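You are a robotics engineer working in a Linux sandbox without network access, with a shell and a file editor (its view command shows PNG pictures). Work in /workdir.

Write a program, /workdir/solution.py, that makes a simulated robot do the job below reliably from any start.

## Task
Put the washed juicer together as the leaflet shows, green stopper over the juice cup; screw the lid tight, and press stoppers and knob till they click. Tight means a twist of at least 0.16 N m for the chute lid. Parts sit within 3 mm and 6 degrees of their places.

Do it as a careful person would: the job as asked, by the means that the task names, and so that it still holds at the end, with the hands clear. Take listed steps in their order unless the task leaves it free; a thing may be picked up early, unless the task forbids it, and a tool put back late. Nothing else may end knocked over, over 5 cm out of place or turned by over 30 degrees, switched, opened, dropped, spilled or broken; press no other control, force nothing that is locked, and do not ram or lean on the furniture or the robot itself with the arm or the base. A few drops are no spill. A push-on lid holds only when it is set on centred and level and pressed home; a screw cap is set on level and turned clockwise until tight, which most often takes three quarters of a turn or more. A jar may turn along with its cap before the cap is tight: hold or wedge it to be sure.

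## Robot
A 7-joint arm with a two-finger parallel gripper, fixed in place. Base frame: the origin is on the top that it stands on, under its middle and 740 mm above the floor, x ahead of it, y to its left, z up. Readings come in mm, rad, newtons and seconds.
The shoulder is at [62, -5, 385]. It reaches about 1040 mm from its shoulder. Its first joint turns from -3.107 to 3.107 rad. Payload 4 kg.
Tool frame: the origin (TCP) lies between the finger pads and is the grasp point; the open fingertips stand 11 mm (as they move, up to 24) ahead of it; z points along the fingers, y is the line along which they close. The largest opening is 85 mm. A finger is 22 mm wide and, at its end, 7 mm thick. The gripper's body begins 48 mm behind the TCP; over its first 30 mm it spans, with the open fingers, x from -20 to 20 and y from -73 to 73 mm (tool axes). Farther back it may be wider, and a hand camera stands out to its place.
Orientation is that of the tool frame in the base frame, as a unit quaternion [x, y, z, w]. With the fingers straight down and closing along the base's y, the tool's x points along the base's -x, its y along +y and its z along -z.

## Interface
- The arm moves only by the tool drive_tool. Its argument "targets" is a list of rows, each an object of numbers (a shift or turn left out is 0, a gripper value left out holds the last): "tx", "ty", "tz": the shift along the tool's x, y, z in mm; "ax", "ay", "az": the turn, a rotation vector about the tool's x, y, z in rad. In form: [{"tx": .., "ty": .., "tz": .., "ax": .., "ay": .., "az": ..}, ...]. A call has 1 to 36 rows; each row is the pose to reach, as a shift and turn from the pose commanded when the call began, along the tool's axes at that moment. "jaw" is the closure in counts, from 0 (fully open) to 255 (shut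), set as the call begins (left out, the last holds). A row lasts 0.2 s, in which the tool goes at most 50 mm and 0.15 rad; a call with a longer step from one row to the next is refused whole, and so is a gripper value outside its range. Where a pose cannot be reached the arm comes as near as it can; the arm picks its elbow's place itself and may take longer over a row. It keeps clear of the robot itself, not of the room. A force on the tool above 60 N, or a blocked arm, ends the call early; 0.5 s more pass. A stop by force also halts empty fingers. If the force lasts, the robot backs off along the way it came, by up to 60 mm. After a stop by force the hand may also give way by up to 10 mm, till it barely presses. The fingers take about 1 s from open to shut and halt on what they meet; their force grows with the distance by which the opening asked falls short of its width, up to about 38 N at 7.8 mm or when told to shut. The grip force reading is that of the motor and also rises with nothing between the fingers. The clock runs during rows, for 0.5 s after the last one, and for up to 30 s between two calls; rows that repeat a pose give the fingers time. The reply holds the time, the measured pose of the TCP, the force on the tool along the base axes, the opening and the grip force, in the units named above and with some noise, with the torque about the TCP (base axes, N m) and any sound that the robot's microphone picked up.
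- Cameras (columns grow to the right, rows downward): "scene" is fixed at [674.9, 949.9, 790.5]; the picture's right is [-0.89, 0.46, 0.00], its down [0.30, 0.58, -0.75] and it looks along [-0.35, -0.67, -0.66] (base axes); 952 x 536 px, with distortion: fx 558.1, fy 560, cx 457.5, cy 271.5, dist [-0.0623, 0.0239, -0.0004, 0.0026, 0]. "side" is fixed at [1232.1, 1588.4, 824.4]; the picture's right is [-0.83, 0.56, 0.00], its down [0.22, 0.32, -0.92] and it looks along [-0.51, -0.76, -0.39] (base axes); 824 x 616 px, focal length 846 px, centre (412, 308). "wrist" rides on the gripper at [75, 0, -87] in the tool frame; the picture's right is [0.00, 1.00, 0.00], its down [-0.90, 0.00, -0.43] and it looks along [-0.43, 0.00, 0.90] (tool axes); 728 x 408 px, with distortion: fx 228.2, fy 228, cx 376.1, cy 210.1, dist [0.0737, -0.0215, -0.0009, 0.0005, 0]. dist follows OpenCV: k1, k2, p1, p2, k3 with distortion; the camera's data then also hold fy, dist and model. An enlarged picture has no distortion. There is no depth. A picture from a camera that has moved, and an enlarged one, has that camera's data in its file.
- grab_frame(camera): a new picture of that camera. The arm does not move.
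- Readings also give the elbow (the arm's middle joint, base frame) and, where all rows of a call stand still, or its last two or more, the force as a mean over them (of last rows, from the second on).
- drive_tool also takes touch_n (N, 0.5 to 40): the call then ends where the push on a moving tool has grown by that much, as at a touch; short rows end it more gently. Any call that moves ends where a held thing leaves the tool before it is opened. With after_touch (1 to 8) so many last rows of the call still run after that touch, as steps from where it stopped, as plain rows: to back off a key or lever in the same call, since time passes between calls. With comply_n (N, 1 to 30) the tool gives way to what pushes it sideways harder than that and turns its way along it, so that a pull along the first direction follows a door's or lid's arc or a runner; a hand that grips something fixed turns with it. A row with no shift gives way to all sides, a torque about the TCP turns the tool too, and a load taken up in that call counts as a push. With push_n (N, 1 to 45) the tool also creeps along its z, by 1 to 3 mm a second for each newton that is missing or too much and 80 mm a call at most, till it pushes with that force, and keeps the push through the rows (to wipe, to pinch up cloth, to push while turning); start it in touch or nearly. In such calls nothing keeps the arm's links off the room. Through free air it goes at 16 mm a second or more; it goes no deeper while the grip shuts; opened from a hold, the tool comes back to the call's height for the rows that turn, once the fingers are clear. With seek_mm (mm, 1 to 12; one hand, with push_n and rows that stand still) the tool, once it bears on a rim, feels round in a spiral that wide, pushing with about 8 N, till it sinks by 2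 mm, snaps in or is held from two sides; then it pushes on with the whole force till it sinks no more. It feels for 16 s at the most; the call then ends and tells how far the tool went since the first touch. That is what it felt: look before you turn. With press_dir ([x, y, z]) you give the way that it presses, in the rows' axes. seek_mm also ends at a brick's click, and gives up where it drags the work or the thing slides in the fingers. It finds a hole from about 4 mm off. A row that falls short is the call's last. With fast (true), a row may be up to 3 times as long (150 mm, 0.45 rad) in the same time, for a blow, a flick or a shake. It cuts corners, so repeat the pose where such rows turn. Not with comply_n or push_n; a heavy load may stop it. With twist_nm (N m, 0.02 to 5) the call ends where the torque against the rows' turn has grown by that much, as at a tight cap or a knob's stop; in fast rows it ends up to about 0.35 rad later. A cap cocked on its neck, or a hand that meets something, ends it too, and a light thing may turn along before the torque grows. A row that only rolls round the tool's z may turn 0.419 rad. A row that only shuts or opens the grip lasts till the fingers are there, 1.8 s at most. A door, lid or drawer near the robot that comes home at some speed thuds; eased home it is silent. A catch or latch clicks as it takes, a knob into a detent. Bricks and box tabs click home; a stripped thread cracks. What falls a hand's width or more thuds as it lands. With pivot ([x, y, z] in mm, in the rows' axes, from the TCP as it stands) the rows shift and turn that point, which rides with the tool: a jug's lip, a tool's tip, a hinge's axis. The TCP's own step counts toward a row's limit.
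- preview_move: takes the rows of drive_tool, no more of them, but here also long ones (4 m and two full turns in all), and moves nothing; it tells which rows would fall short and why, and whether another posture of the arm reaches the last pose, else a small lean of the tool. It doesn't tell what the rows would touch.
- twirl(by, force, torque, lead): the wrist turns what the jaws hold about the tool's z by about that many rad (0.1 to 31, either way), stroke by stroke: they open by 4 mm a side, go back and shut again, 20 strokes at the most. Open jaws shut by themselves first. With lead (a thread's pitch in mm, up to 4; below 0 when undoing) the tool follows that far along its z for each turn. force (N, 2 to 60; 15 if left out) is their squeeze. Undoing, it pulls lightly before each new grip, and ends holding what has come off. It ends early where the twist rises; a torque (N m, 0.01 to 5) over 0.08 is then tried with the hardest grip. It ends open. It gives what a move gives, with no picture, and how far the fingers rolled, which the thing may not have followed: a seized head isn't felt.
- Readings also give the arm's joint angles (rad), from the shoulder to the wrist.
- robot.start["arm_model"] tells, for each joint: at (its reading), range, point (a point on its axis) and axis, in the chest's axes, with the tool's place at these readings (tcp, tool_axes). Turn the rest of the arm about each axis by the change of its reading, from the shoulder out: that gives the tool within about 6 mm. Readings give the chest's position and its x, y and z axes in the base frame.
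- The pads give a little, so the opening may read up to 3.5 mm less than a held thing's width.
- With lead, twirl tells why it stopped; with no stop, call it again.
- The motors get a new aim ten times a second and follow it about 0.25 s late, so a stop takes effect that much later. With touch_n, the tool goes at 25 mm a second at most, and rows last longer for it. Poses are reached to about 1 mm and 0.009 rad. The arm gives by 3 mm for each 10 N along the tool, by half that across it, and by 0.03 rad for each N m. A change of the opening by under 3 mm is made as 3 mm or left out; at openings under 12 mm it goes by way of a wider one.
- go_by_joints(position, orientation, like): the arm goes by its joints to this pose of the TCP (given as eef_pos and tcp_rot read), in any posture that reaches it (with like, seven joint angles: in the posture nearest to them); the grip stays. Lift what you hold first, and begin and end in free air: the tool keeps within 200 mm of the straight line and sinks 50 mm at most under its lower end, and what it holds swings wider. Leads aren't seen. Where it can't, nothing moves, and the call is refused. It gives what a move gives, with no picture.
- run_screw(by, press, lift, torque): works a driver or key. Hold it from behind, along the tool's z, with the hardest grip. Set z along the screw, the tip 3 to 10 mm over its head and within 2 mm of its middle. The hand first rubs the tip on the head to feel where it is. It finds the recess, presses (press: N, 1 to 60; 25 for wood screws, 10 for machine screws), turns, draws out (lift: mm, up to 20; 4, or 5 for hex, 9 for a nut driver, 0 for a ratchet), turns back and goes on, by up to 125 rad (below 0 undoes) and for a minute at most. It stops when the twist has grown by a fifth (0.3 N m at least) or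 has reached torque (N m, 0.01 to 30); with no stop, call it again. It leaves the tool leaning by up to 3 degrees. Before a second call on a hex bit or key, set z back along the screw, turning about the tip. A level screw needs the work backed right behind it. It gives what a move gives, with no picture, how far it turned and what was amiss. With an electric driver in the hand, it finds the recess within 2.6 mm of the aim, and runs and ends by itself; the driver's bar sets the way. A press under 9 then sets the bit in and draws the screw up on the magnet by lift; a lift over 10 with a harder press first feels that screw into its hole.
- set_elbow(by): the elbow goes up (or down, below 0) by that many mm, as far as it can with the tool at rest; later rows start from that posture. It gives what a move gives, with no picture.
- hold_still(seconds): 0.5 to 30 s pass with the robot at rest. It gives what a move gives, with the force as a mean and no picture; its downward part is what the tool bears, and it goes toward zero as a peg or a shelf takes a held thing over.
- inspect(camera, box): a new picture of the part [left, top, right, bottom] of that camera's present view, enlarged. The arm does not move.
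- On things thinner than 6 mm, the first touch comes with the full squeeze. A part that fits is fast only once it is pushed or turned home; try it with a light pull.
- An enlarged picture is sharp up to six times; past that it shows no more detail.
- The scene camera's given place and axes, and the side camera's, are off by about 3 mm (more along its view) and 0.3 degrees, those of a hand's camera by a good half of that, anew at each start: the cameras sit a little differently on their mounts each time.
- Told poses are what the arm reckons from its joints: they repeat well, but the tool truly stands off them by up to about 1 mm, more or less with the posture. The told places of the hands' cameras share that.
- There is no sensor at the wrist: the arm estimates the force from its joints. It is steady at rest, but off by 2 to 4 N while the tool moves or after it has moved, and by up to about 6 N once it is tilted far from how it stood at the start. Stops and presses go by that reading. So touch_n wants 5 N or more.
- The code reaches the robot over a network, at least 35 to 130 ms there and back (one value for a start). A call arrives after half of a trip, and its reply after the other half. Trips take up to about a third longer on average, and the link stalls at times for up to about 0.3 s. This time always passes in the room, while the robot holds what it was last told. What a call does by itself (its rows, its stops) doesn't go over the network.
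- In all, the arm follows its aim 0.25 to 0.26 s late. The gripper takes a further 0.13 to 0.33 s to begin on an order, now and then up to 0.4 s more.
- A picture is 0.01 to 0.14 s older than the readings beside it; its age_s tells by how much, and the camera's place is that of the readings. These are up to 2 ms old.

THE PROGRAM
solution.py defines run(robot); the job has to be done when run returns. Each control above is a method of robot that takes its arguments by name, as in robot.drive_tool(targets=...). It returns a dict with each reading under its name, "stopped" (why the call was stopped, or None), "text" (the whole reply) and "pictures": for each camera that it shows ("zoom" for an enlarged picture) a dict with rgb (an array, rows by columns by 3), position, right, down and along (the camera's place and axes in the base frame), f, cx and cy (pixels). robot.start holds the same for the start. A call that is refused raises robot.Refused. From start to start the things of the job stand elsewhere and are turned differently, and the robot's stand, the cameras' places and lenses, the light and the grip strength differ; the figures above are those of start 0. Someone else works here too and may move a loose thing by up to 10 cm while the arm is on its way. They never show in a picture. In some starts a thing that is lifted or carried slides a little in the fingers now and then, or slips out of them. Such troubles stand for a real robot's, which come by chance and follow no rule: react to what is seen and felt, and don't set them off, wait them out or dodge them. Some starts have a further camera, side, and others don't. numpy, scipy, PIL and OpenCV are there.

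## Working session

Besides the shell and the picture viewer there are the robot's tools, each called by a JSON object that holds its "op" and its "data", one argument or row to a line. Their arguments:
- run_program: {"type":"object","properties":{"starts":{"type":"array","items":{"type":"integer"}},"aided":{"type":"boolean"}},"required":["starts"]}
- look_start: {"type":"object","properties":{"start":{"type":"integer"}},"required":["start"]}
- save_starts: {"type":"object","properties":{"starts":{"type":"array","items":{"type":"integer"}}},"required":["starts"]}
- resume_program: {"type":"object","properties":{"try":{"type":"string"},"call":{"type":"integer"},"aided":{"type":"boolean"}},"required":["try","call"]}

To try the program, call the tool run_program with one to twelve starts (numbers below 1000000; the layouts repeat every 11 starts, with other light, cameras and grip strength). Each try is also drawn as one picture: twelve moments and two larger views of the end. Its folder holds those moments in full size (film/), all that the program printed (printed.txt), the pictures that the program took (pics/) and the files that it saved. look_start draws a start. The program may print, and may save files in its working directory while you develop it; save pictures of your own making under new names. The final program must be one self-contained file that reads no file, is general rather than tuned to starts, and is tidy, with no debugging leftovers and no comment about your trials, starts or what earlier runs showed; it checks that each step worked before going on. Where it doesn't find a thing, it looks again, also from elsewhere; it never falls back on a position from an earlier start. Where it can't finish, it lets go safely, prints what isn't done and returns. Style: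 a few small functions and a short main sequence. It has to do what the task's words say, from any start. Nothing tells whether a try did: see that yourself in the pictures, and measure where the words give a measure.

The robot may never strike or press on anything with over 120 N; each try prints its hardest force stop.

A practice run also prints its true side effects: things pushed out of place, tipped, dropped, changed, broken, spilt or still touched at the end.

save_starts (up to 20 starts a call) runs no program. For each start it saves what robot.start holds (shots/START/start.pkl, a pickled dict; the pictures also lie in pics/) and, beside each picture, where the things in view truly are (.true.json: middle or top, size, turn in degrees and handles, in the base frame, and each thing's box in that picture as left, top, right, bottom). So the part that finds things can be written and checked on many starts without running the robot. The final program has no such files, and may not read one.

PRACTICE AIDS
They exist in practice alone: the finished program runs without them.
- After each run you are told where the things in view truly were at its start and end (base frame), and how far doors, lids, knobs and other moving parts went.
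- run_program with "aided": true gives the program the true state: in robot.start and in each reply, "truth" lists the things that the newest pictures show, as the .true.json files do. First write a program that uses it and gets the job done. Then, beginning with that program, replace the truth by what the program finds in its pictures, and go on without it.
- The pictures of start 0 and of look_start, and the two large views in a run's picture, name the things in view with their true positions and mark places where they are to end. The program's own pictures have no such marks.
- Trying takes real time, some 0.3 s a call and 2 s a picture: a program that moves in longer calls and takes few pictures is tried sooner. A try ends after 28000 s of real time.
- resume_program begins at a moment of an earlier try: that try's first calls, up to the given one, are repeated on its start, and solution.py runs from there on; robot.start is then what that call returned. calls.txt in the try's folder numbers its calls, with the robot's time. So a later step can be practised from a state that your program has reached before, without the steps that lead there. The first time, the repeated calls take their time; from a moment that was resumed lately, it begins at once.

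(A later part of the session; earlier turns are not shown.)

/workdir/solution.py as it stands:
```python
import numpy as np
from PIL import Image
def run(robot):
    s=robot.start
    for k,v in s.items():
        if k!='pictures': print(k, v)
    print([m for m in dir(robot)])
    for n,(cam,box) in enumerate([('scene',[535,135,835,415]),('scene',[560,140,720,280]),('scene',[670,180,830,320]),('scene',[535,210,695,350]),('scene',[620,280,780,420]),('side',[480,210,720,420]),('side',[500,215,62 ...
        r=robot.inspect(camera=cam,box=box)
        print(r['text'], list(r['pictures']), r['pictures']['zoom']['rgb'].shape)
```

View /workdir/pics/leaf.png

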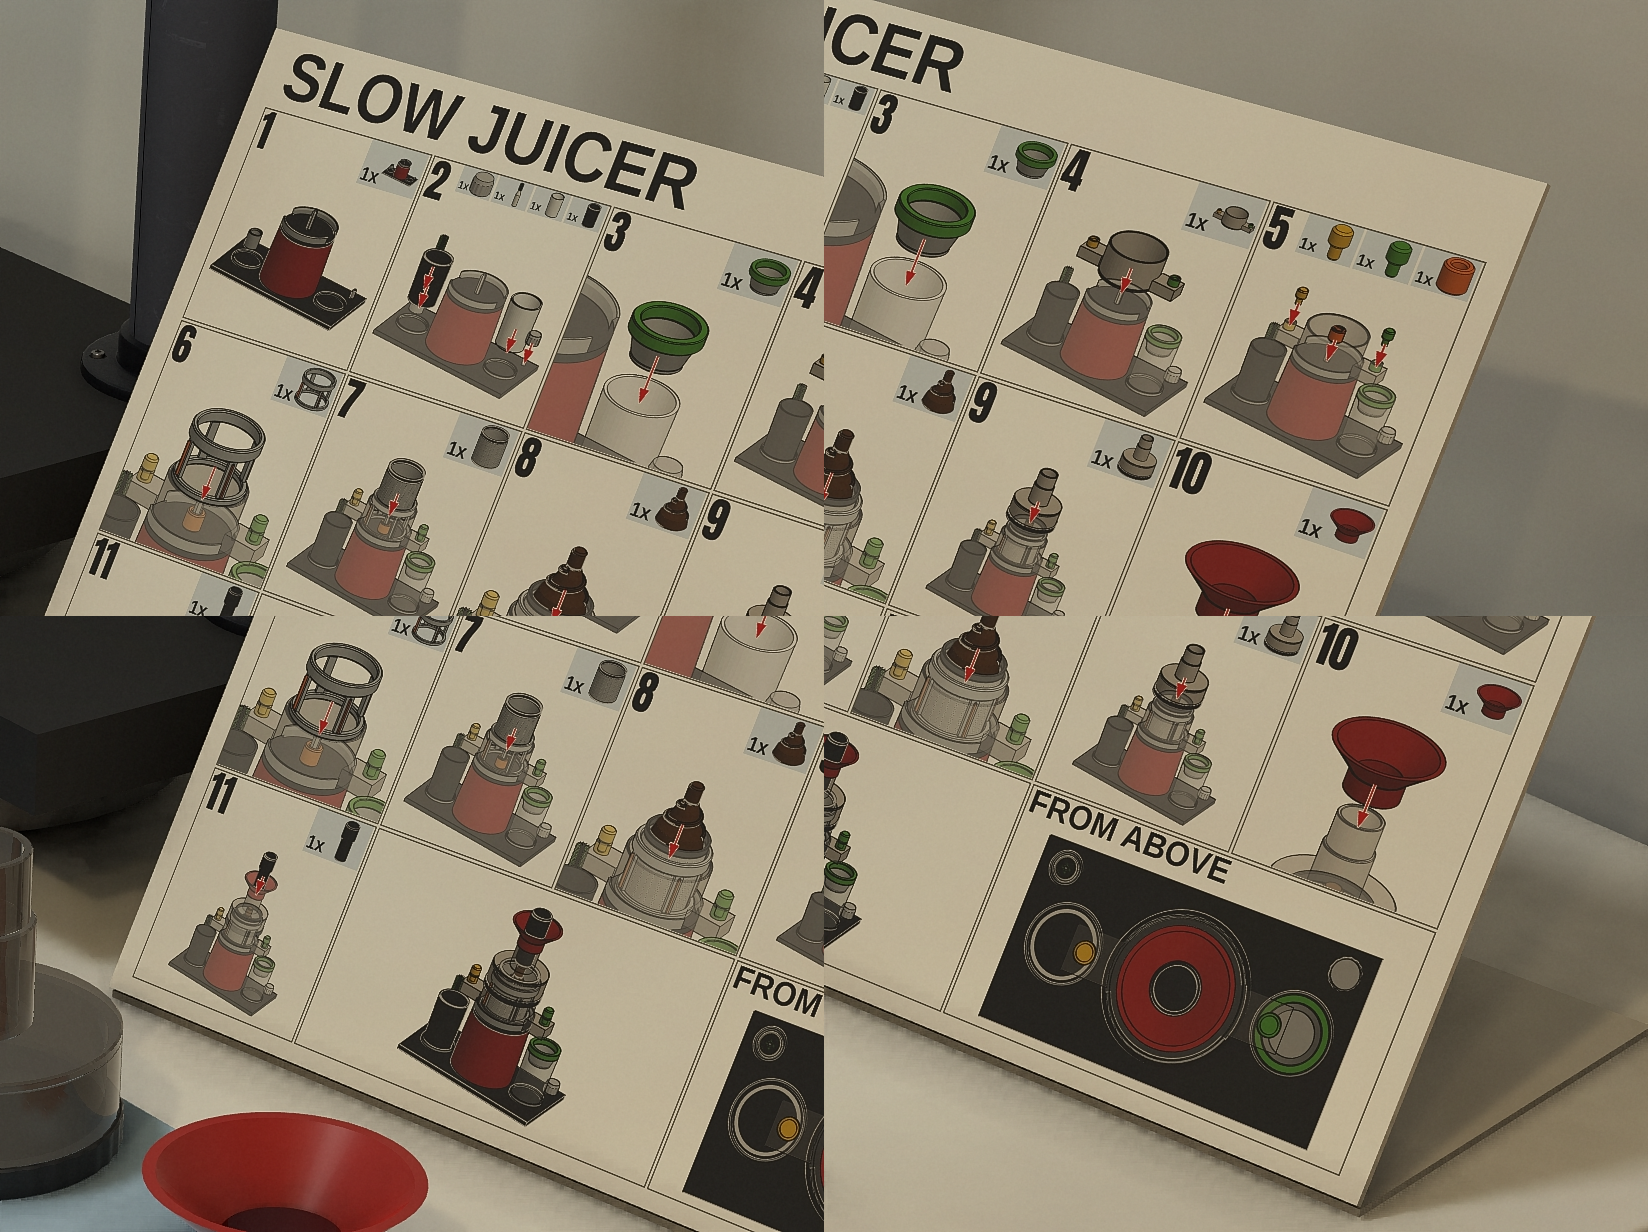

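View /workdir/pics/sc0.png

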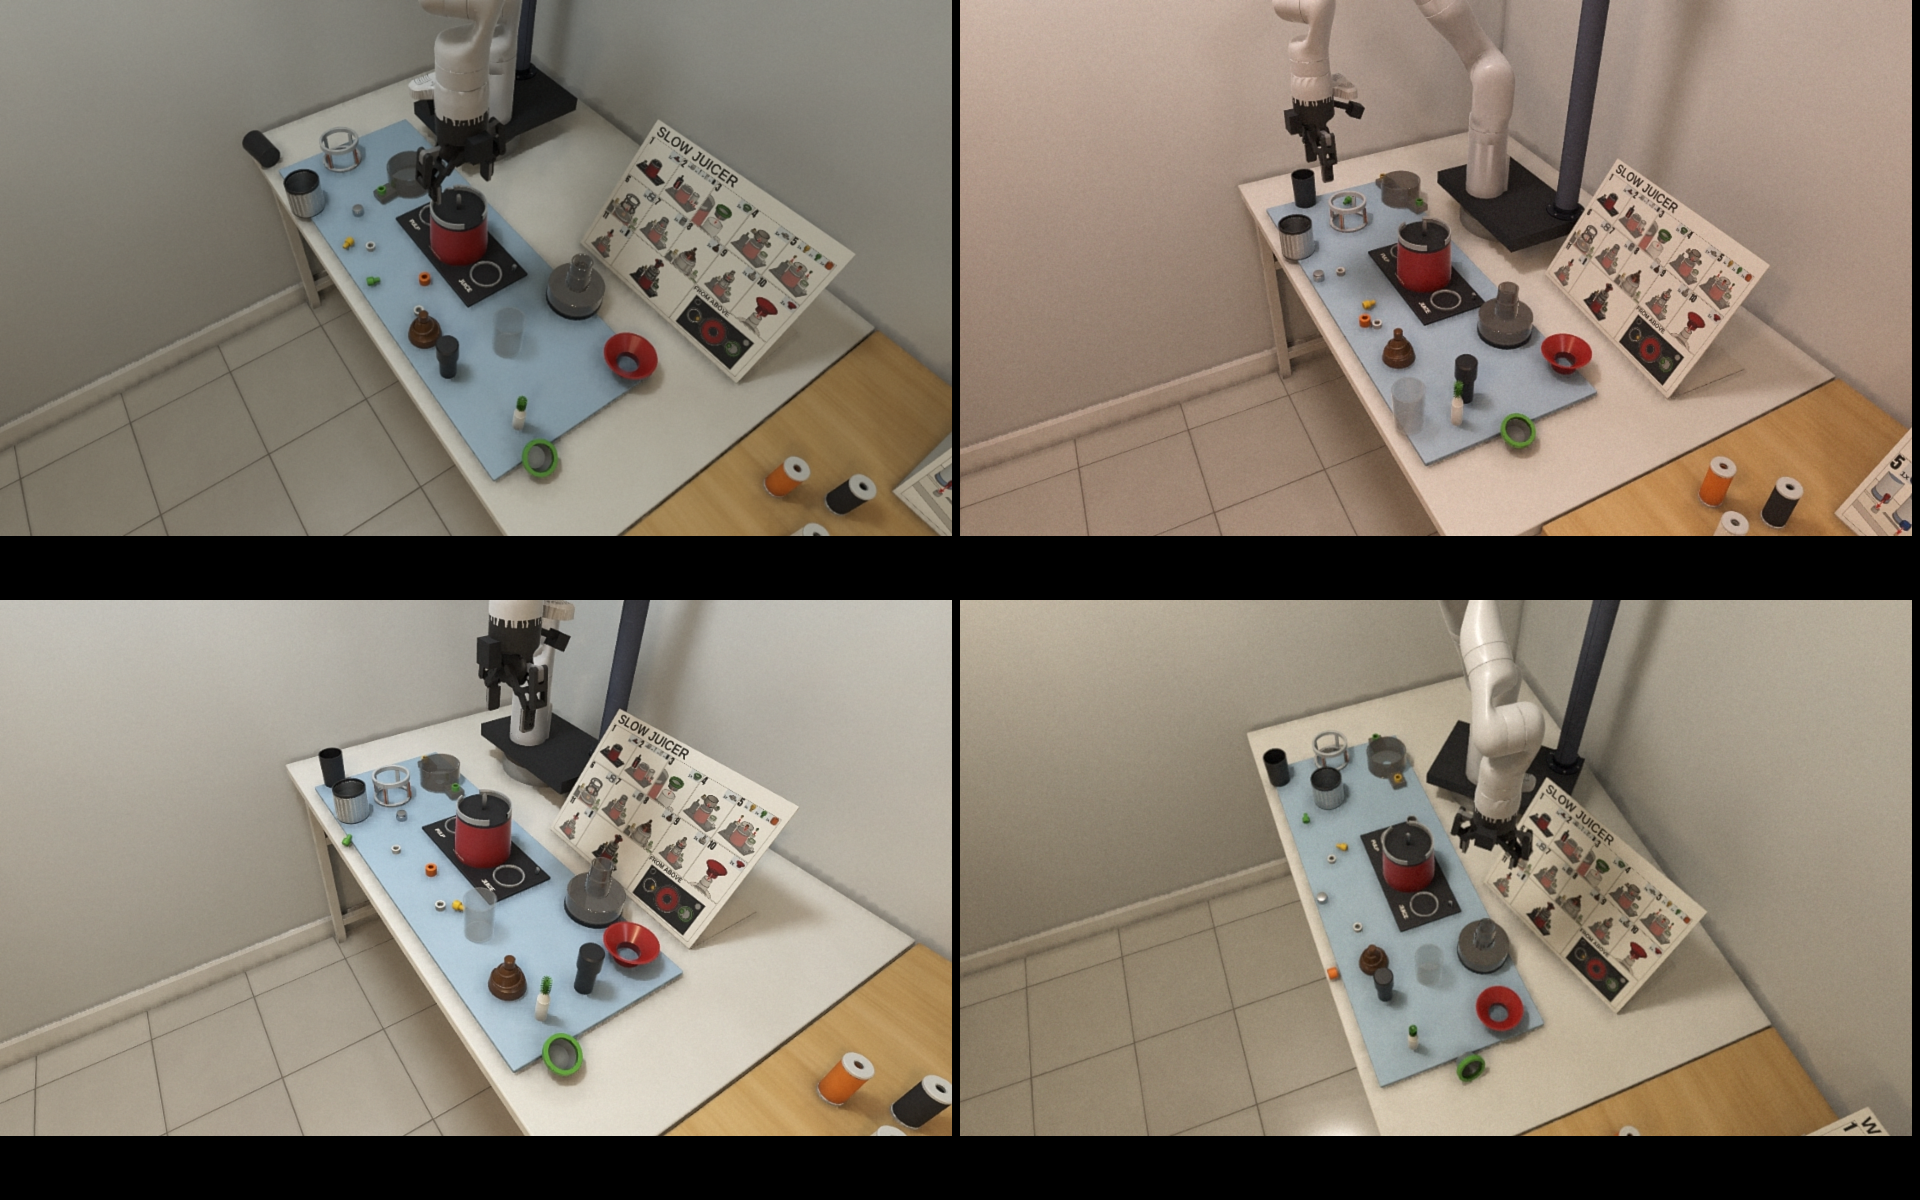

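View /workdir/pics/sc1.png

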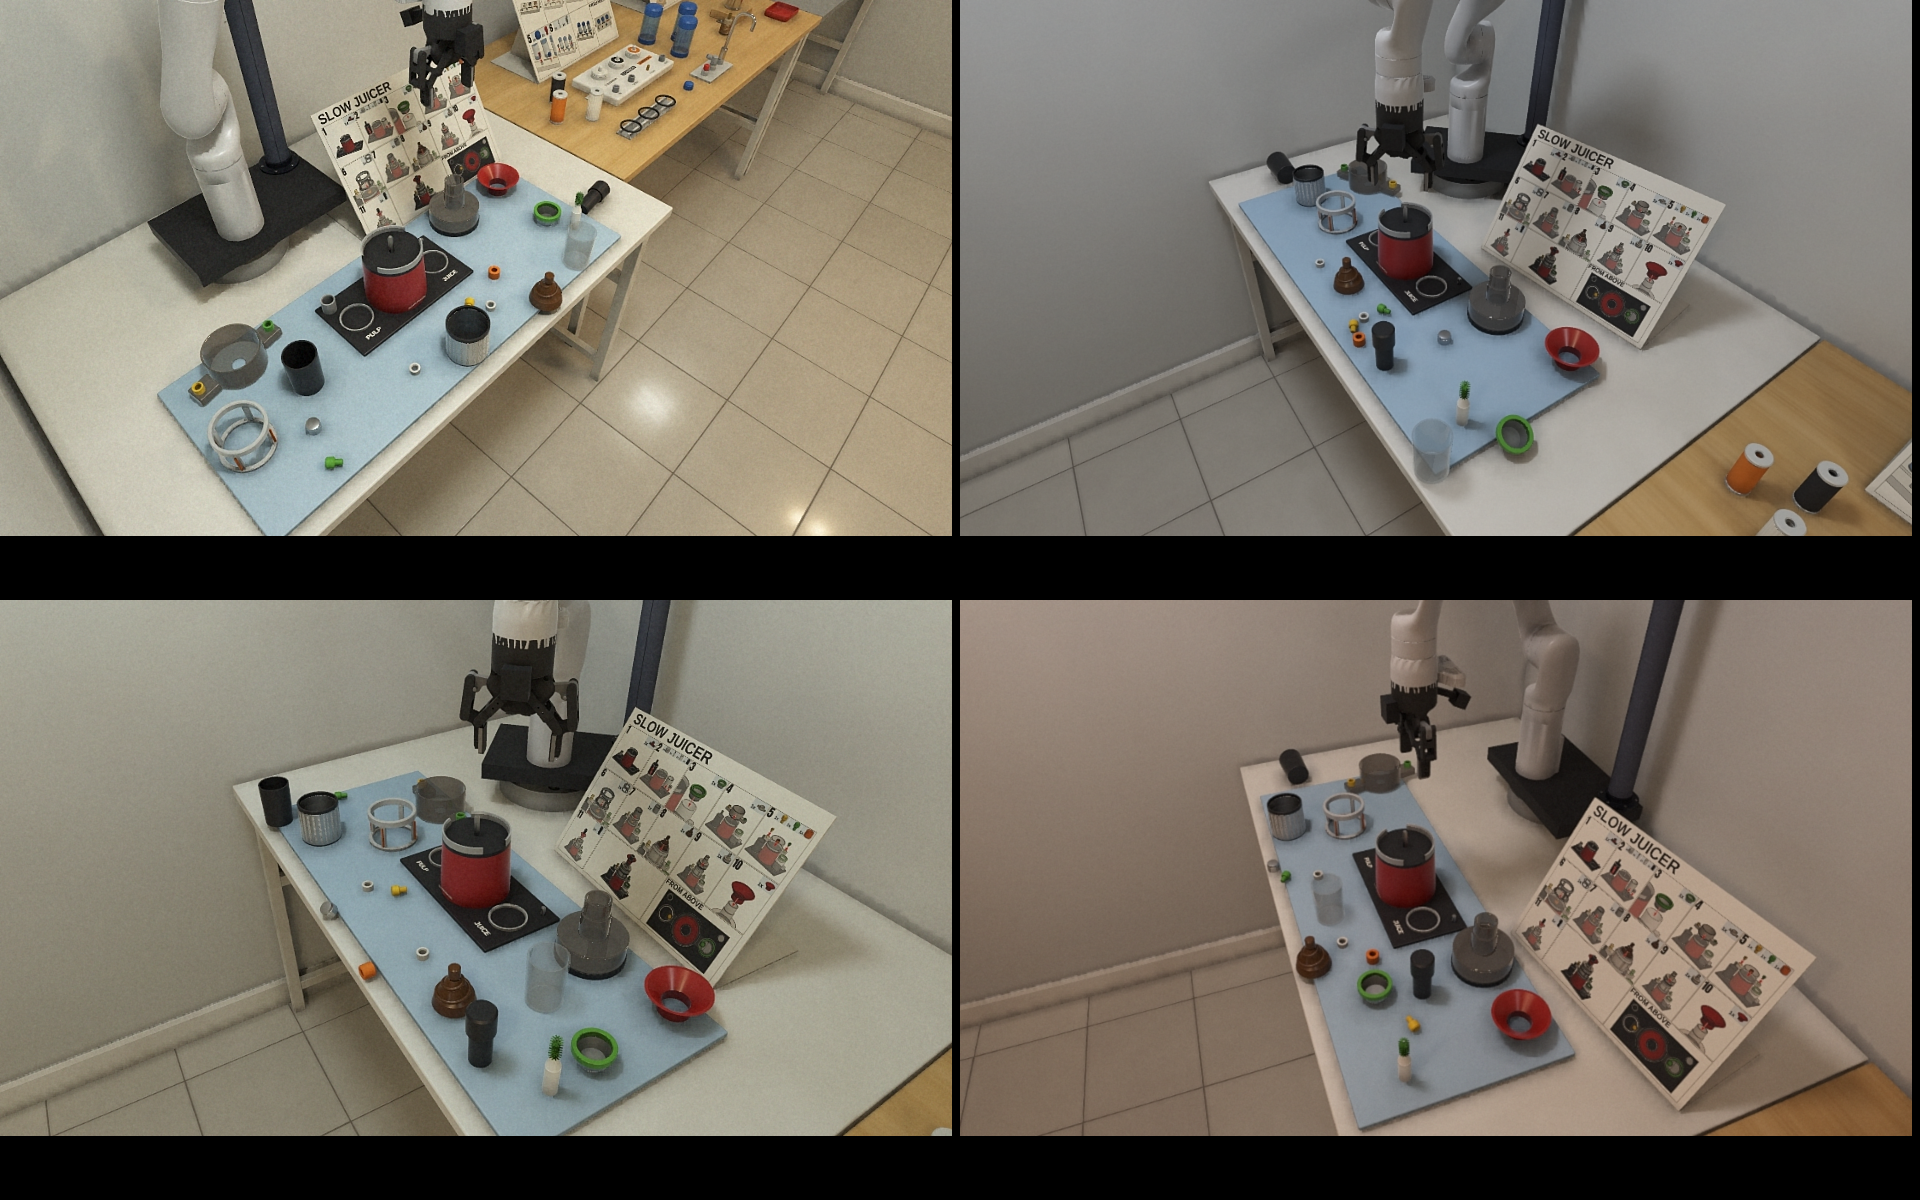

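View /workdir/pics/sc2.png

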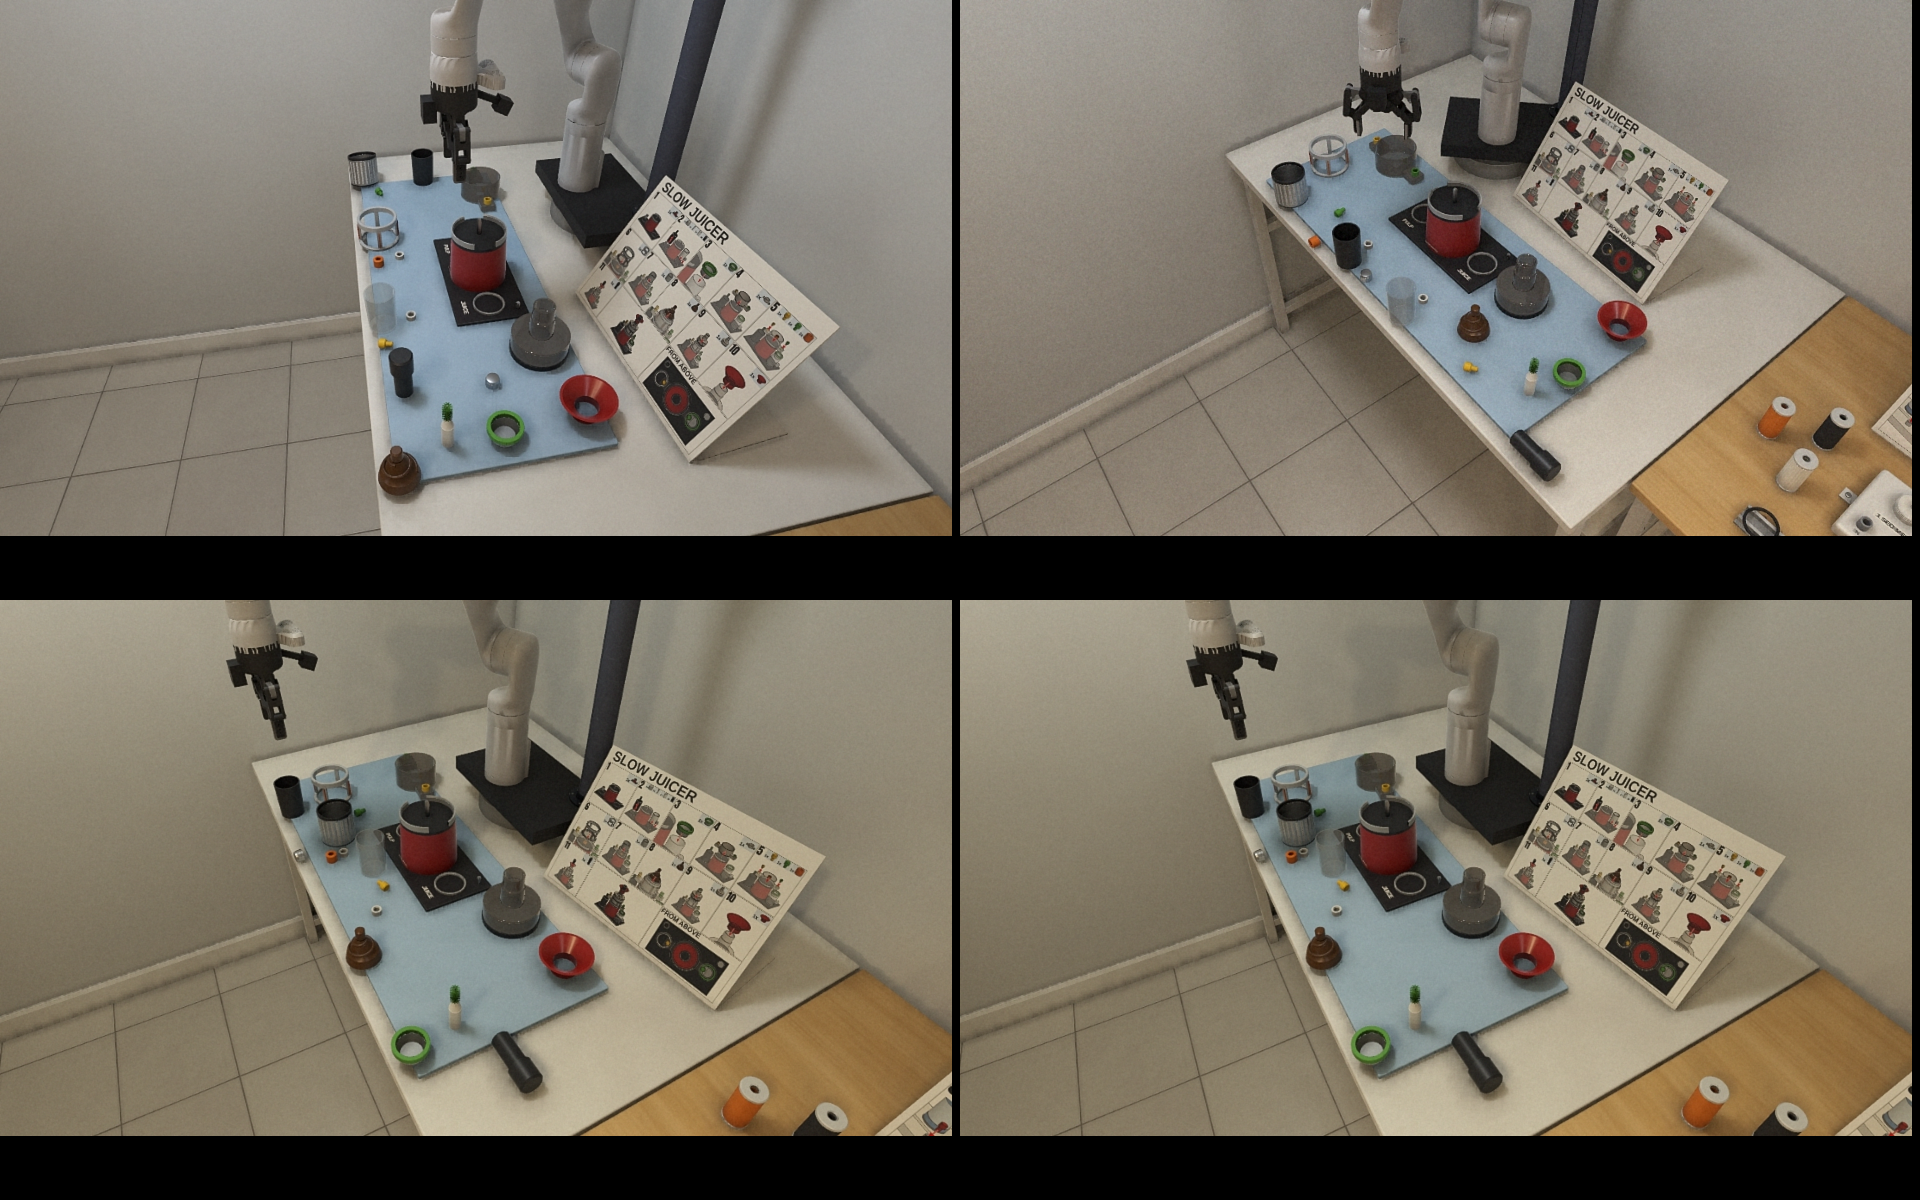

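```bash
cd /workdir; python3 - <<'E'
import json,glob
T={}
for s in range(11):
    T[s]={}
    for f in glob.glob(f'shots/{s}/pics/*.true.json'):
        for t in json.load(open(f))['things']: T[s][t['name']]=t
names=sorted({n for s in T for n in T[s]})
for n in names:
    print(n, {tuple(T[s][n]['size']) for s in T if n in T[s]}, set(k for s in T if n in T[s] for k in T[s][n]))
    for s in T:
        t=T[s].get(n)
        if t: print('  ',s,[int(v) for v in t['centre']],int(t['yaw']),t['tilt'],t['foot_top_z'])
E
```

```text
black pulp cup {(59.0, 59.0, 85.0)} {'name', 'yaw', 'foot_top_z', 'size', 'box', 'centre', 'tilt'}
   0 [520, -215, 55] 103 0 [12.0, 97.0]
   1 [-226, -491, 29] -81 89 [-6.0, 64.0]
   2 [430, -280, 55] -74 0 [12.0, 97.0]
   3 [528, -193, 55] -46 0 [12.0, 97.0]
   4 [218, -510, 55] -56 0 [12.0, 97.0]
   5 [396, -100, 55] -104 0 [12.0, 97.0]
   6 [104, -499, 29] 121 89 [-5.0, 63.0]
   7 [294, -513, 55] 112 0 [12.0, 97.0]
   8 [577, -326, 29] 3 89 [-10.0, 68.0]
   9 [408, -236, 55] -51 0 [12.0, 97.0]
   10 [443, -292, 55] 124 0 [12.0, 97.0]
black pusher {(40.0, 40.0, 94.0)} {'name', 'yaw', 'foot_top_z', 'size', 'box', 'centre', 'tilt'}
   0 [391, 594, 19] -161 86 [-8.0, 46.0]
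   1 [538, -435, 59] -176 0 [12.0, 106.0]
   2 [401, 499, 59] 92 0 [12.0, 106.0]
   3 [396, 633, 59] 4 0 [12.0, 106.0]
   4 [655, 8, 59] -154 0 [12.0, 106.0]
   5 [469, 645, 19] 24 86 [-8.0, 46.0]
   6 [711, -47, 59] 55 0 [12.0, 106.0]
   7 [776, 11, 59] 179 0 [12.0, 106.0]
   8 [511, 451, 59] -29 0 [12.0, 106.0]
   9 [548, 476, 59] -35 0 [12.0, 106.0]
   10 [862, 119, 19] -48 86 [-12.0, 50.0]
brown auger {(65.0, 65.0, 72.0)} {'name', 'yaw', 'foot_top_z', 'size', 'box', 'centre', 'tilt'}
   0 [523, 290, 48] -133 0 [12.0, 84.0]
   1 [448, -429, 48] 30 0 [12.0, 84.0]
   2 [463, 351, 48] 5 0 [12.0, 84.0]
   3 [504, 565, 48] -76 0 [12.0, 84.0]
   4 [598, -47, 48] 148 0 [12.0, 84.0]
   5 [575, 338, 48] 43 0 [12.0, 84.0]
   6 [517, -176, 48] 156 0 [12.0, 84.0]
   7 [688, -46, 48] -127 0 [12.0, 84.0]
   8 [674, 328, 48] -81 0 [12.0, 84.0]
   9 [575, 635, 48] 159 0 [12.0, 84.0]
   10 [601, -7, 48] -156 0 [12.0, 84.0]
chute lid {(111.0, 111.0, 112.0)} {'name', 'yaw', 'foot_top_z', 'size', 'box', 'centre', 'tilt'}
   0 [237, 327, 68] 90 0 [12.0, 124.0]
   1 [536, -135, 68] -113 0 [12.0, 124.0]
   2 [237, 377, 68] 90 0 [12.0, 124.0]
   3 [257, 497, 68] 7 0 [12.0, 124.0]
   4 [477, 158, 68] 133 0 [12.0, 124.0]
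   5 [287, 377, 68] 90 0 [12.0, 124.0]
   6 [540, 134, 68] 45 0 [12.0, 124.0]
   7 [540, 134, 68] 45 0 [12.0, 124.0]
   8 [387, 427, 68] 90 0 [12.0, 124.0]
   9 [287, 427, 68] 90 0 [12.0, 124.0]
   10 [503, 84, 68] 134 0 [12.0, 124.0]
clear juice cup {(59.0, 59.0, 85.0)} {'name', 'yaw', 'foot_top_z', 'size', 'box', 'centre', 'tilt'}
   0 [421, 72, 55] -2 0 [12.0, 97.0]
   1 [553, -313, 55] -44 0 [12.0, 97.0]
   2 [518, 507, 55] -142 0 [12.0, 97.0]
   3 [481, 438, 55] 176 0 [12.0, 97.0]
   4 [575, 73, 55] 66 0 [12.0, 97.0]
   5 [556, 463, 55] 54 0 [12.0, 97.0]
   6 [894, 73, 55] 11 0 [12.0, 97.0]
   7 [651, 78, 55] 113 0 [12.0, 97.0]
   8 [615, 216, 55] -8 0 [12.0, 97.0]
   9 [569, 305, 55] 179 0 [12.0, 97.0]
   10 [583, -154, 55] -44 0 [12.0, 97.0]
green froth sieve {(59.0, 59.0, 30.0)} {'name', 'yaw', 'foot_top_z', 'size', 'box', 'centre', 'tilt'}
   0 [525, 506, 27] 40 0 [12.0, 42.0]
   1 [758, -403, 23] -84 28 [-6.0, 52.0]
   2 [366, 617, 21] -113 19 [-6.0, 48.0]
   3 [512, 715, 21] -102 21 [-5.0, 47.0]
   4 [727, 223, 25] 56 66 [-9.0, 59.0]
   5 [434, 519, 27] -165 0 [12.0, 42.0]
   6 [818, 189, 22] -124 23 [-5.0, 49.0]
   7 [742, 154, 27] 177 0 [12.0, 42.0]
   8 [588, 426, 27] -88 0 [12.0, 42.0]
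   9 [400, 598, 27] 146 0 [12.0, 42.0]
   10 [696, 177, 27] 96 0 [12.0, 42.0]
green juice stopper {(18.0, 18.0, 27.0)} {'name', 'yaw', 'foot_top_z', 'size', 'box', 'centre', 'tilt'}
   0 [378, -128, 21] 99 90 [10.0, 31.0]
   1 [284, -452, 21] 152 90 [12.0, 30.0]
   2 [335, -226, 21] 37 90 [12.0, 30.0]
   3 [590, 54, 13] 4 118 [-3.0, 29.0]
   4 [312, -377, 21] 175 90 [12.0, 30.0]
   5 [549, -162, 21] 139 90 [10.0, 31.0]
   6 [581, -82, 21] 159 90 [8.0, 34.0]
   7 [183, -423, 21] 131 90 [12.0, 30.0]
   8 [679, 83, 21] 91 90 [12.0, 30.0]
   9 [533, -184, 21] -161 90 [10.0, 31.0]
   10 [300, -343, 21] 57 90 [10.0, 31.0]
grey wiper frame {(95.0, 95.0, 66.0)} {'name', 'yaw', 'foot_top_z', 'size', 'box', 'centre', 'tilt'}
   0 [412, -236, 45] 8 0 [12.0, 78.0]
   1 [-96, -335, 45] 164 0 [12.0, 78.0]
   2 [365, -142, 45] -178 0 [12.0, 78.0]
   3 [427, -53, 45] 90 0 [12.0, 78.0]
   4 [100, -417, 45] -130 0 [12.0, 78.0]
   5 [422, -241, 45] -87 0 [12.0, 78.0]
   6 [303, -271, 45] -46 0 [12.0, 78.0]
   7 [302, -265, 45] -50 0 [12.0, 78.0]
   8 [513, -51, 45] -175 0 [12.0, 78.0]
   9 [552, 18, 45] 134 0 [12.0, 78.0]
   10 [125, -408, 45] -123 0 [12.0, 78.0]
juicer drum {(188.0, 103.0, 55.0)} {'name', 'yaw', 'foot_top_z', 'size', 'box', 'centre', 'tilt'}
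   0 [198, -204, 40] -97 0 [12.0, 67.0]
   1 [69, -238, 40] -82 0 [12.0, 67.0]
   2 [198, -188, 40] 100 0 [12.0, 67.0]
   3 [292, -53, 40] 90 0 [12.0, 67.0]
   4 [57, -272, 40] -133 0 [12.0, 67.0]
   5 [276, -167, 40] 99 0 [12.0, 67.0]
   6 [112, -249, 40] -111 0 [12.0, 67.0]
   7 [180, -202, 40] 44 0 [12.0, 67.0]
   8 [381, -204, 40] -168 0 [12.0, 67.0]
   9 [268, -138, 40] -90 0 [12.0, 67.0]
   10 [98, -244, 40] 45 0 [12.0, 67.0]
juicer motor base {(290.0, 150.0, 152.0)} {'name', 'yaw', 'foot_top_z', 'size', 'box', 'centre', 'tilt'}
   0 [302, 97, 88] 90 0 [12.0, 164.0]
   1 [297, -252, 88] 0 0 [12.0, 164.0]
   2 [302, 147, 88] 90 0 [12.0, 164.0]
   3 [352, 247, 88] 90 0 [12.0, 164.0]
   5 [352, 147, 88] 90 0 [12.0, 164.0]
   6 [424, -74, 88] 45 0 [12.0, 164.0]
   7 [424, -74, 88] 45 0 [12.0, 164.0]
   8 [452, 197, 88] 90 0 [12.0, 164.0]
   9 [352, 197, 88] 90 0 [12.0, 164.0]
   10 [353, -74, 88] 45 0 [12.0, 164.0]
leaflet {(420.0, 193.0, 265.0)} {'name', 'yaw', 'foot_top_z', 'size', 'box', 'centre', 'tilt'}
   4 [314, 326, 133] 62 0 [0.0, 265.0]
mesh brush {(20.0, 20.0, 98.0)} {'name', 'yaw', 'foot_top_z', 'size', 'box', 'centre', 'tilt'}
   0 [442, 492, 61] 90 0 [12.0, 110.0]
   1 [692, -392, 61] 0 0 [12.0, 110.0]
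   2 [442, 542, 61] 90 0 [12.0, 110.0]
   3 [492, 642, 61] 90 0 [12.0, 110.0]
   4 [731, 106, 61] 45 0 [12.0, 110.0]
   5 [492, 542, 61] 90 0 [12.0, 110.0]
   6 [802, 106, 61] 45 0 [12.0, 110.0]
   7 [802, 106, 61] 45 0 [12.0, 110.0]
   8 [592, 592, 61] 90 0 [12.0, 110.0]
   9 [492, 592, 61] 90 0 [12.0, 110.0]
   10 [731, 106, 61] 45 0 [12.0, 110.0]
mesh strainer {(77.0, 77.0, 79.0)} {'name', 'yaw', 'foot_top_z', 'size', 'box', 'centre', 'tilt'}
   0 [452, -70, 52] 101 0 [12.0, 91.0]
   1 [4, -472, 52] -89 0 [12.0, 91.0]
   2 [519, -82, 52] 36 0 [12.0, 91.0]
   3 [542, -32, 52] -2 0 [12.0, 91.0]
   4 [225, -358, 52] 62 0 [12.0, 91.0]
   5 [546, 146, 52] -170 0 [12.0, 91.0]
   6 [211, -374, 52] 52 0 [12.0, 91.0]
   7 [327, -405, 52] -47 0 [12.0, 91.0]
   8 [640, -84, 52] 53 0 [12.0, 91.0]
   9 [569, -275, 47] 26 14 [-3.0, 98.0]
   10 [256, -471, 52] 40 0 [12.0, 91.0]
orange shaft seal {(23.0, 23.0, 20.0)} {'name', 'yaw', 'foot_top_z', 'size', 'box', 'centre', 'tilt'}
   0 [491, 4, 22] -166 0 [12.0, 32.0]
   1 [339, -363, 22] 92 0 [12.0, 32.0]
   2 [482, 231, 22] -128 0 [12.0, 32.0]
   3 [480, 250, 22] -15 0 [12.0, 32.0]
   4 [656, -118, 11] 45 90 [-4.0, 27.0]
   5 [462, 313, 22] 159 0 [12.0, 32.0]
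   6 [670, -107, 22] -100 0 [12.0, 32.0]
   7 [657, -190, 11] 46 90 [-4.0, 27.0]
   8 [570, 353, 22] -153 0 [12.0, 32.0]
   9 [561, 116, 22] 82 0 [12.0, 32.0]
   10 [396, -382, 11] -135 90 [-4.0, 27.0]
red hopper {(95.0, 95.0, 40.0)} {'name', 'yaw', 'foot_top_z', 'size', 'box', 'centre', 'tilt'}
   0 [218, 476, 32] -143 0 [12.0, 52.0]
   1 [710, -157, 32] -86 0 [12.0, 52.0]
   2 [189, 514, 32] 84 0 [12.0, 52.0]
   3 [287, 622, 32] 90 0 [12.0, 52.0]
   4 [602, 240, 32] 132 0 [12.0, 52.0]
   5 [287, 522, 32] 90 0 [12.0, 52.0]
   6 [632, 277, 32] 95 0 [12.0, 52.0]
   7 [626, 261, 32] 83 0 [12.0, 52.0]
   8 [387, 572, 32] 90 0 [12.0, 52.0]
   9 [254, 580, 32] 58 0 [12.0, 52.0]
   10 [566, 279, 32] 179 0 [12.0, 52.0]
speed knob {(25.0, 25.0, 19.0)} {'name', 'yaw', 'foot_top_z', 'size', 'box', 'centre', 'tilt'}
   0 [552, -45, 13] 96 90 [-5.0, 30.0]
   1 [89, -386, 22] -46 0 [12.0, 31.0]
   2 [513, 43, 22] -56 0 [12.0, 31.0]
   3 [448, 43, 22] 173 0 [12.0, 31.0]
   4 [503, -226, 22] 11 0 [12.0, 31.0]
   5 [475, -147, 22] -135 0 [12.0, 31.0]
   6 [630, 47, 22] 142 0 [12.0, 31.0]
   7 [539, -302, 15] 87 35 [-3.0, 33.0]
   8 [696, 24, 10] -10 0 [0.0, 19.0]
   9 [393, 491, 22] 134 0 [12.0, 31.0]
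   10 [491, -245, 22] -88 0 [12.0, 31.0]
yellow pulp stopper {(18.0, 18.0, 27.0)} {'name', 'yaw', 'foot_top_z', 'size', 'box', 'centre', 'tilt'}
   0 [425, 136, 21] -162 90 [10.0, 31.0]
   1 [165, -450, 21] 19 90 [12.0, 30.0]
   2 [452, 184, 21] -177 90 [12.0, 30.0]
   3 [482, 371, 21] -165 90 [12.0, 30.0]
   4 [354, -253, 21] -110 90 [12.0, 30.0]
   5 [483, 218, 21] -142 90 [10.0, 31.0]
   6 [640, -128, 21] 103 90 [9.0, 34.0]
   7 [467, -200, 21] 132 90 [12.0, 30.0]
   8 [550, 510, 21] -121 90 [12.0, 30.0]
   9 [569, 365, 21] -110 90 [10.0, 31.0]
   10 [697, -4, 21] 167 90 [10.0, 31.0]
```

```bash
mkdir -p /workdir/dev; cd /workdir; cat > dev/lib0.py <<'E'
import numpy as np, cv2, pickle, time
from scipy.spatial.transform import Rotation as Rot
def rv(v): return Rot.from_rotvec(v).as_matrix()
def down(yaw): return rv([0,0,yaw])@np.diag([-1.,1,-1])
CAM=np.array([75.,0,-87]); LOOK=np.array([-0.43,0,0.903])
class A:
    def __init__(s,robot):
        s.r=robot; s.take(robot.start); s.truth={t['name']:t for t in robot.start.get('truth',[])}
    def take(s,r):
        if 'eef_pos' in r:
            s.last=r; s.p=np.array(r['eef_pos'],float); s.R=Rot.from_quat(r['tcp_rot']).as_matrix(); s.q=np.array(r['joint angles'])
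        return r
    def rows(s,p,R,step=45,ang=0.14):
        d=s.R.T@(np.array(p)-s.p); w=Rot.from_matrix(s.R.T@R).as_rotvec()
        n=max(1,int(np.ceil(max(np.linalg.norm(d)/step,np.linalg.norm(w)/ang))))
        return [dict(zip(('tx','ty','tz','ax','ay','az'),map(float,np.r_[d,w]*k/n))) for k in range(1,n+1)]
    def move(s,p,R=None,step=45,ang=0.14,say=False,hold=0,**kw):
        R=s.R if R is None else R
        while True:
            rows=s.rows(p,R,step,ang); rows+=rows[-1:]*hold
            r=s.take(s.r.drive_tool(targets=rows[:36],**kw))
            if say or r['stopped']: print(r['text'].replace('\n',' | '))
            if len(rows)<=36 or r['stopped']: return r
    def jaw(s,j,say=False):
        r=s.take(s.r.drive_tool(targets=[{}],jaw=j))
        if say: print(r['text'].replace('\n',' | '))
        return r
    def zoom(s,X,rad,cam='wrist'):
        if cam=='wrist':
            c=s.p+s.R@CAM; al=s.R@LOOK; ri=s.R[:,1]; dn=np.cross(al,ri); f,cx,cy=228.2,376.1,210.1
        else:
            q=s.r.start['pictures'][cam]; c,al,ri,dn,f,cx,cy=[q[k] for k in 'position along right down f cx cy'.split()]
        v=np.array(X)-c; z=v@al; u=cx+f*(v@ri)/z; w=cy+f*(v@dn)/z; h=f*rad/z
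        return s.r.inspect(camera=cam,box=[int(u-h),int(w-h),int(u+h),int(w+h)])
    def view(s,X,dist,yaw,tilt):
        R=down(yaw)@rv([0,tilt,0])
        return np.array(X)-R@LOOK*dist-R@CAM,R
E
cat dev/lib0.py - > solution.py <<'E'
def run(robot):
    a=A(robot)
    T=a.truth
    b=np.array(T['juicer motor base']['centre'])
    r=a.move([400,100,420],down(0),say=True)
    print(list(r), list(r['pictures']))
    r=robot.preview_move(targets=[dict(az=1.0),dict(az=2.0),dict(az=-1.),dict(az=-2.),dict(tz=900)]); print(r)
    for k in range(6):
        a.move([400,100,420],down(0.5*k),say=True)
    for k in range(6):
        a.move([400,100,420],down(2-0.8*k),say=True)
    a.move([400,100,420],down(0))
    for j in (50,100,150,200,230,255,0): a.jaw(j,True)
    for name,X,d,rad in [('top',[302,97,140],180,70),('pin',[250,220,25],220,40),('hold',[250,-25,35],260,40),('all',[302,97,60],350,170)]:
        p,R=a.view(X,d+60,0,0.3)
        a.move(p,R,say=True); a.zoom(X,rad)
    r=robot.grab_frame(camera='wrist'); print({k:v for k,v in r.items() if k!='pictures'})
E
```

```text
(no output)
```

{"op": "run_program", "data": {
  "starts": [0],
  "aided": true
}}

```text
start 0: the program ran to its end; ended at 39 s after 31 calls; force stops 0; side effects: none; picture: runs/003_start0/film.png
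truly, at the start (base frame, mm): clear juice cup middle [421.0, 72.0, 55.0], turned -2.0 degrees; black pulp cup middle [520.0, -215.0, 55.0], turned 103.0 degrees; green froth sieve middle [525.0, 506.0, 27.0], turned 40.0 degrees; juicer drum middle [198.0, -204.0, 40.0], turned -97.0 degrees; orange shaft seal middle [491.0, 4.0, 22.0], turned -166.0 degrees; grey wiper frame middle [412.0, -236.0, 45.0], turned 8.0 degrees; mesh strainer middle [452.0, -70.0, 52.0], turned 101.0 degrees; brown auger middle [523.0, 290.0, 48.0], turned -133.0 degrees; red hopper middle [218.0, 476.0, 32.0], turned -143.0 degrees; black pusher middle [391.0, 594.0, 19.0], turned -161.0 degrees; mesh brush middle [442.0, 492.0, 61.0], turned 90.0 degrees; green juice stopper middle [378.0, -128.0, 21.0], turned 99.0 degrees; yellow pulp stopper middle [425.0, 136.0, 21.0], turned -162.0 degrees; chute lid middle [237.0, 327.0, 68.0], turned 90.0 degrees; speed knob middle [552.0, -45.0, 13.0], turned 96.0 degrees; juicer motor base middle [302.0, 97.0, 88.0], turned 90.0 degrees
truly, at the end (base frame, mm): clear juice cup middle [421.0, 72.0, 55.0], turned -2.0 degrees; black pulp cup middle [520.0, -215.0, 55.0], turned 103.0 degrees; green froth sieve middle [525.0, 506.0, 27.0], turned 40.0 degrees; juicer drum middle [198.0, -204.0, 40.0], turned -97.0 degrees; orange shaft seal middle [491.0, 4.0, 22.0], turned -166.0 degrees; grey wiper frame middle [412.0, -236.0, 45.0], turned 8.0 degrees; mesh strainer middle [452.0, -70.0, 52.0], turned 101.0 degrees; brown auger middle [523.0, 290.0, 48.0], turned -133.0 degrees; red hopper middle [218.0, 476.0, 32.0], turned -143.0 degrees; black pusher middle [391.0, 594.0, 19.0], turned -161.0 degrees; mesh brush middle [442.0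, 492.0, 61.0], turned 90.0 degrees; green juice stopper middle [378.0, -128.0, 21.0], turned 99.0 degrees; yellow pulp stopper middle [425.0, 136.0, 21.0], turned -162.0 degrees; chute lid middle [237.0, 327.0, 68.0], turned 90.0 degrees; speed knob middle [552.0, -45.0, 13.0], turned 96.0 degrees; juicer motor base middle [302.0, 97.0, 88.0], turned 90.0 degrees
25.1, 630.9] | joints allow a turn about the tool's z of: [1.047, -6.283] | chest position: [-0.0, -0.1, 384.8] | chest axes: [[1.0, 0.0, 0.0], [0.0, 1.0, 0.0], [0.0, 0.0, 1.0]]
{'stopped': None, 'text': 'taken', 'taken': '', 'truth': [{'name': 'clear juice cup', 'centre': [421.0, 72.0, 55.0], 'size': [59.0, 59.0, 85.0], 'yaw': -2.0, 'tilt': 0, 'foot_top_z': [12.0, 97.0]}, {'name': 'black pulp cup', 'centre': [520.0, -215.0, 55.0], 'size': [59.0, 59.0, 85.0], 'yaw': 103.0, 'tilt': 0, 'foot_top_z': [12.0, 97.0]}, {'name': 'green froth sieve', 'centre': [525.0, 506.0, 27.0], 'size': [59.0, 59.0, 30.0], 'yaw': 40.0, 'tilt': 0, 'foot_top_z': [12.0, 42.0]}, {'name': 'juicer drum', 'centre': [198.0, -204.0, 40.0], 'size': [188.0, 103.0, 55.0], 'yaw': -97.0, 'tilt': 0, 'foot_top_z': [12.0, 67.0]}, {'name': 'orange shaft seal', 'centre': [491.0, 4.0, 22.0], 'size': [23.0, 23.0, 20.0], 'yaw': -166.0, 'tilt': 0, 'foot_top_z': [12.0, 32.0]}, {'name': 'grey wiper frame', 'centre': [412.0, -236.0, 45.0], 'size': [95.0, 95.0, 66.0], 'yaw': 8.0, 'tilt': 0, 'foot_top_z': [12.0, 78.0]}, {'name': 'mesh strainer', 'centre': [452.0, -70.0, 52.0], 'size': [77.0, 77.0, 79.0], 'yaw': 101.0, 'tilt': 0, 'foot_top_z': [12.0, 91.0]}, {'name': 'brown auger', 'centre': [523.0, 290.0, 48.0], 'size': [65.0, 65.0, 72.0], 'yaw': -133.0, 'tilt': 0, 'foot_top_z': [12.0, 84.0]}, {'name': 'red hopper', 'centre': [218.0, 476.0, 32.0], 'size': [95.0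, 95.0, 40.0], 'yaw': -143.0, 'tilt': 0, 'foot_top_z': [12.0, 52.0]}, {'name': 'black pusher', 'centre': [391.0, 594.0, 19.0], 'size': [40.0, 40.0, 94.0], 'yaw': -161.0, 'tilt': 86, 'foot_top_z': [-8.0, 46.0]}, {'name': 'mesh brush', 'centre': [442.0, 492.0, 61.0], 'size': [20.0, 20.0, 98.0], 'yaw': 90.0, 'tilt': 0, 'foot_top_z': [12.0, 110.0]}, {'name': 'green juice stopper', 'centre': [378.0, -128.0, 21.0], 'size': [18.0, 18.0, 27.0], 'yaw': 99.0, 'tilt': 90, 'foot_top_z': [10.0, 31.0]}, {'name': 'yellow pulp stopper', 'centre': [425.0, 136.0, 21.0], 'size': [18.0, 18.0, 27.0], 'yaw': -162.0, 'tilt': 90, 'foot_top_z': [10.0, 31.0]}, {'name': 'chute lid', 'centre': [237.0, 327.0, 68.0], 'size': [111.0, 111.0, 112.0], 'yaw': 90.0, 'tilt': 0, 'foot_top_z': [12.0, 124.0]}, {'name': 'speed knob', 'centre': [552.0, -45.0, 13.0], 'size': [25.0, 25.0, 19.0], 'yaw': 96.0, 'tilt': 90, 'foot_top_z': [-5.0, 30.0]}, {'name': 'juicer motor base', 'centre': [302.0, 97.0, 88.0], 'size': [290.0, 150.0, 152.0], 'yaw': 90.0, 'tilt': 0, 'foot_top_z': [12.0, 164.0]}]}
```

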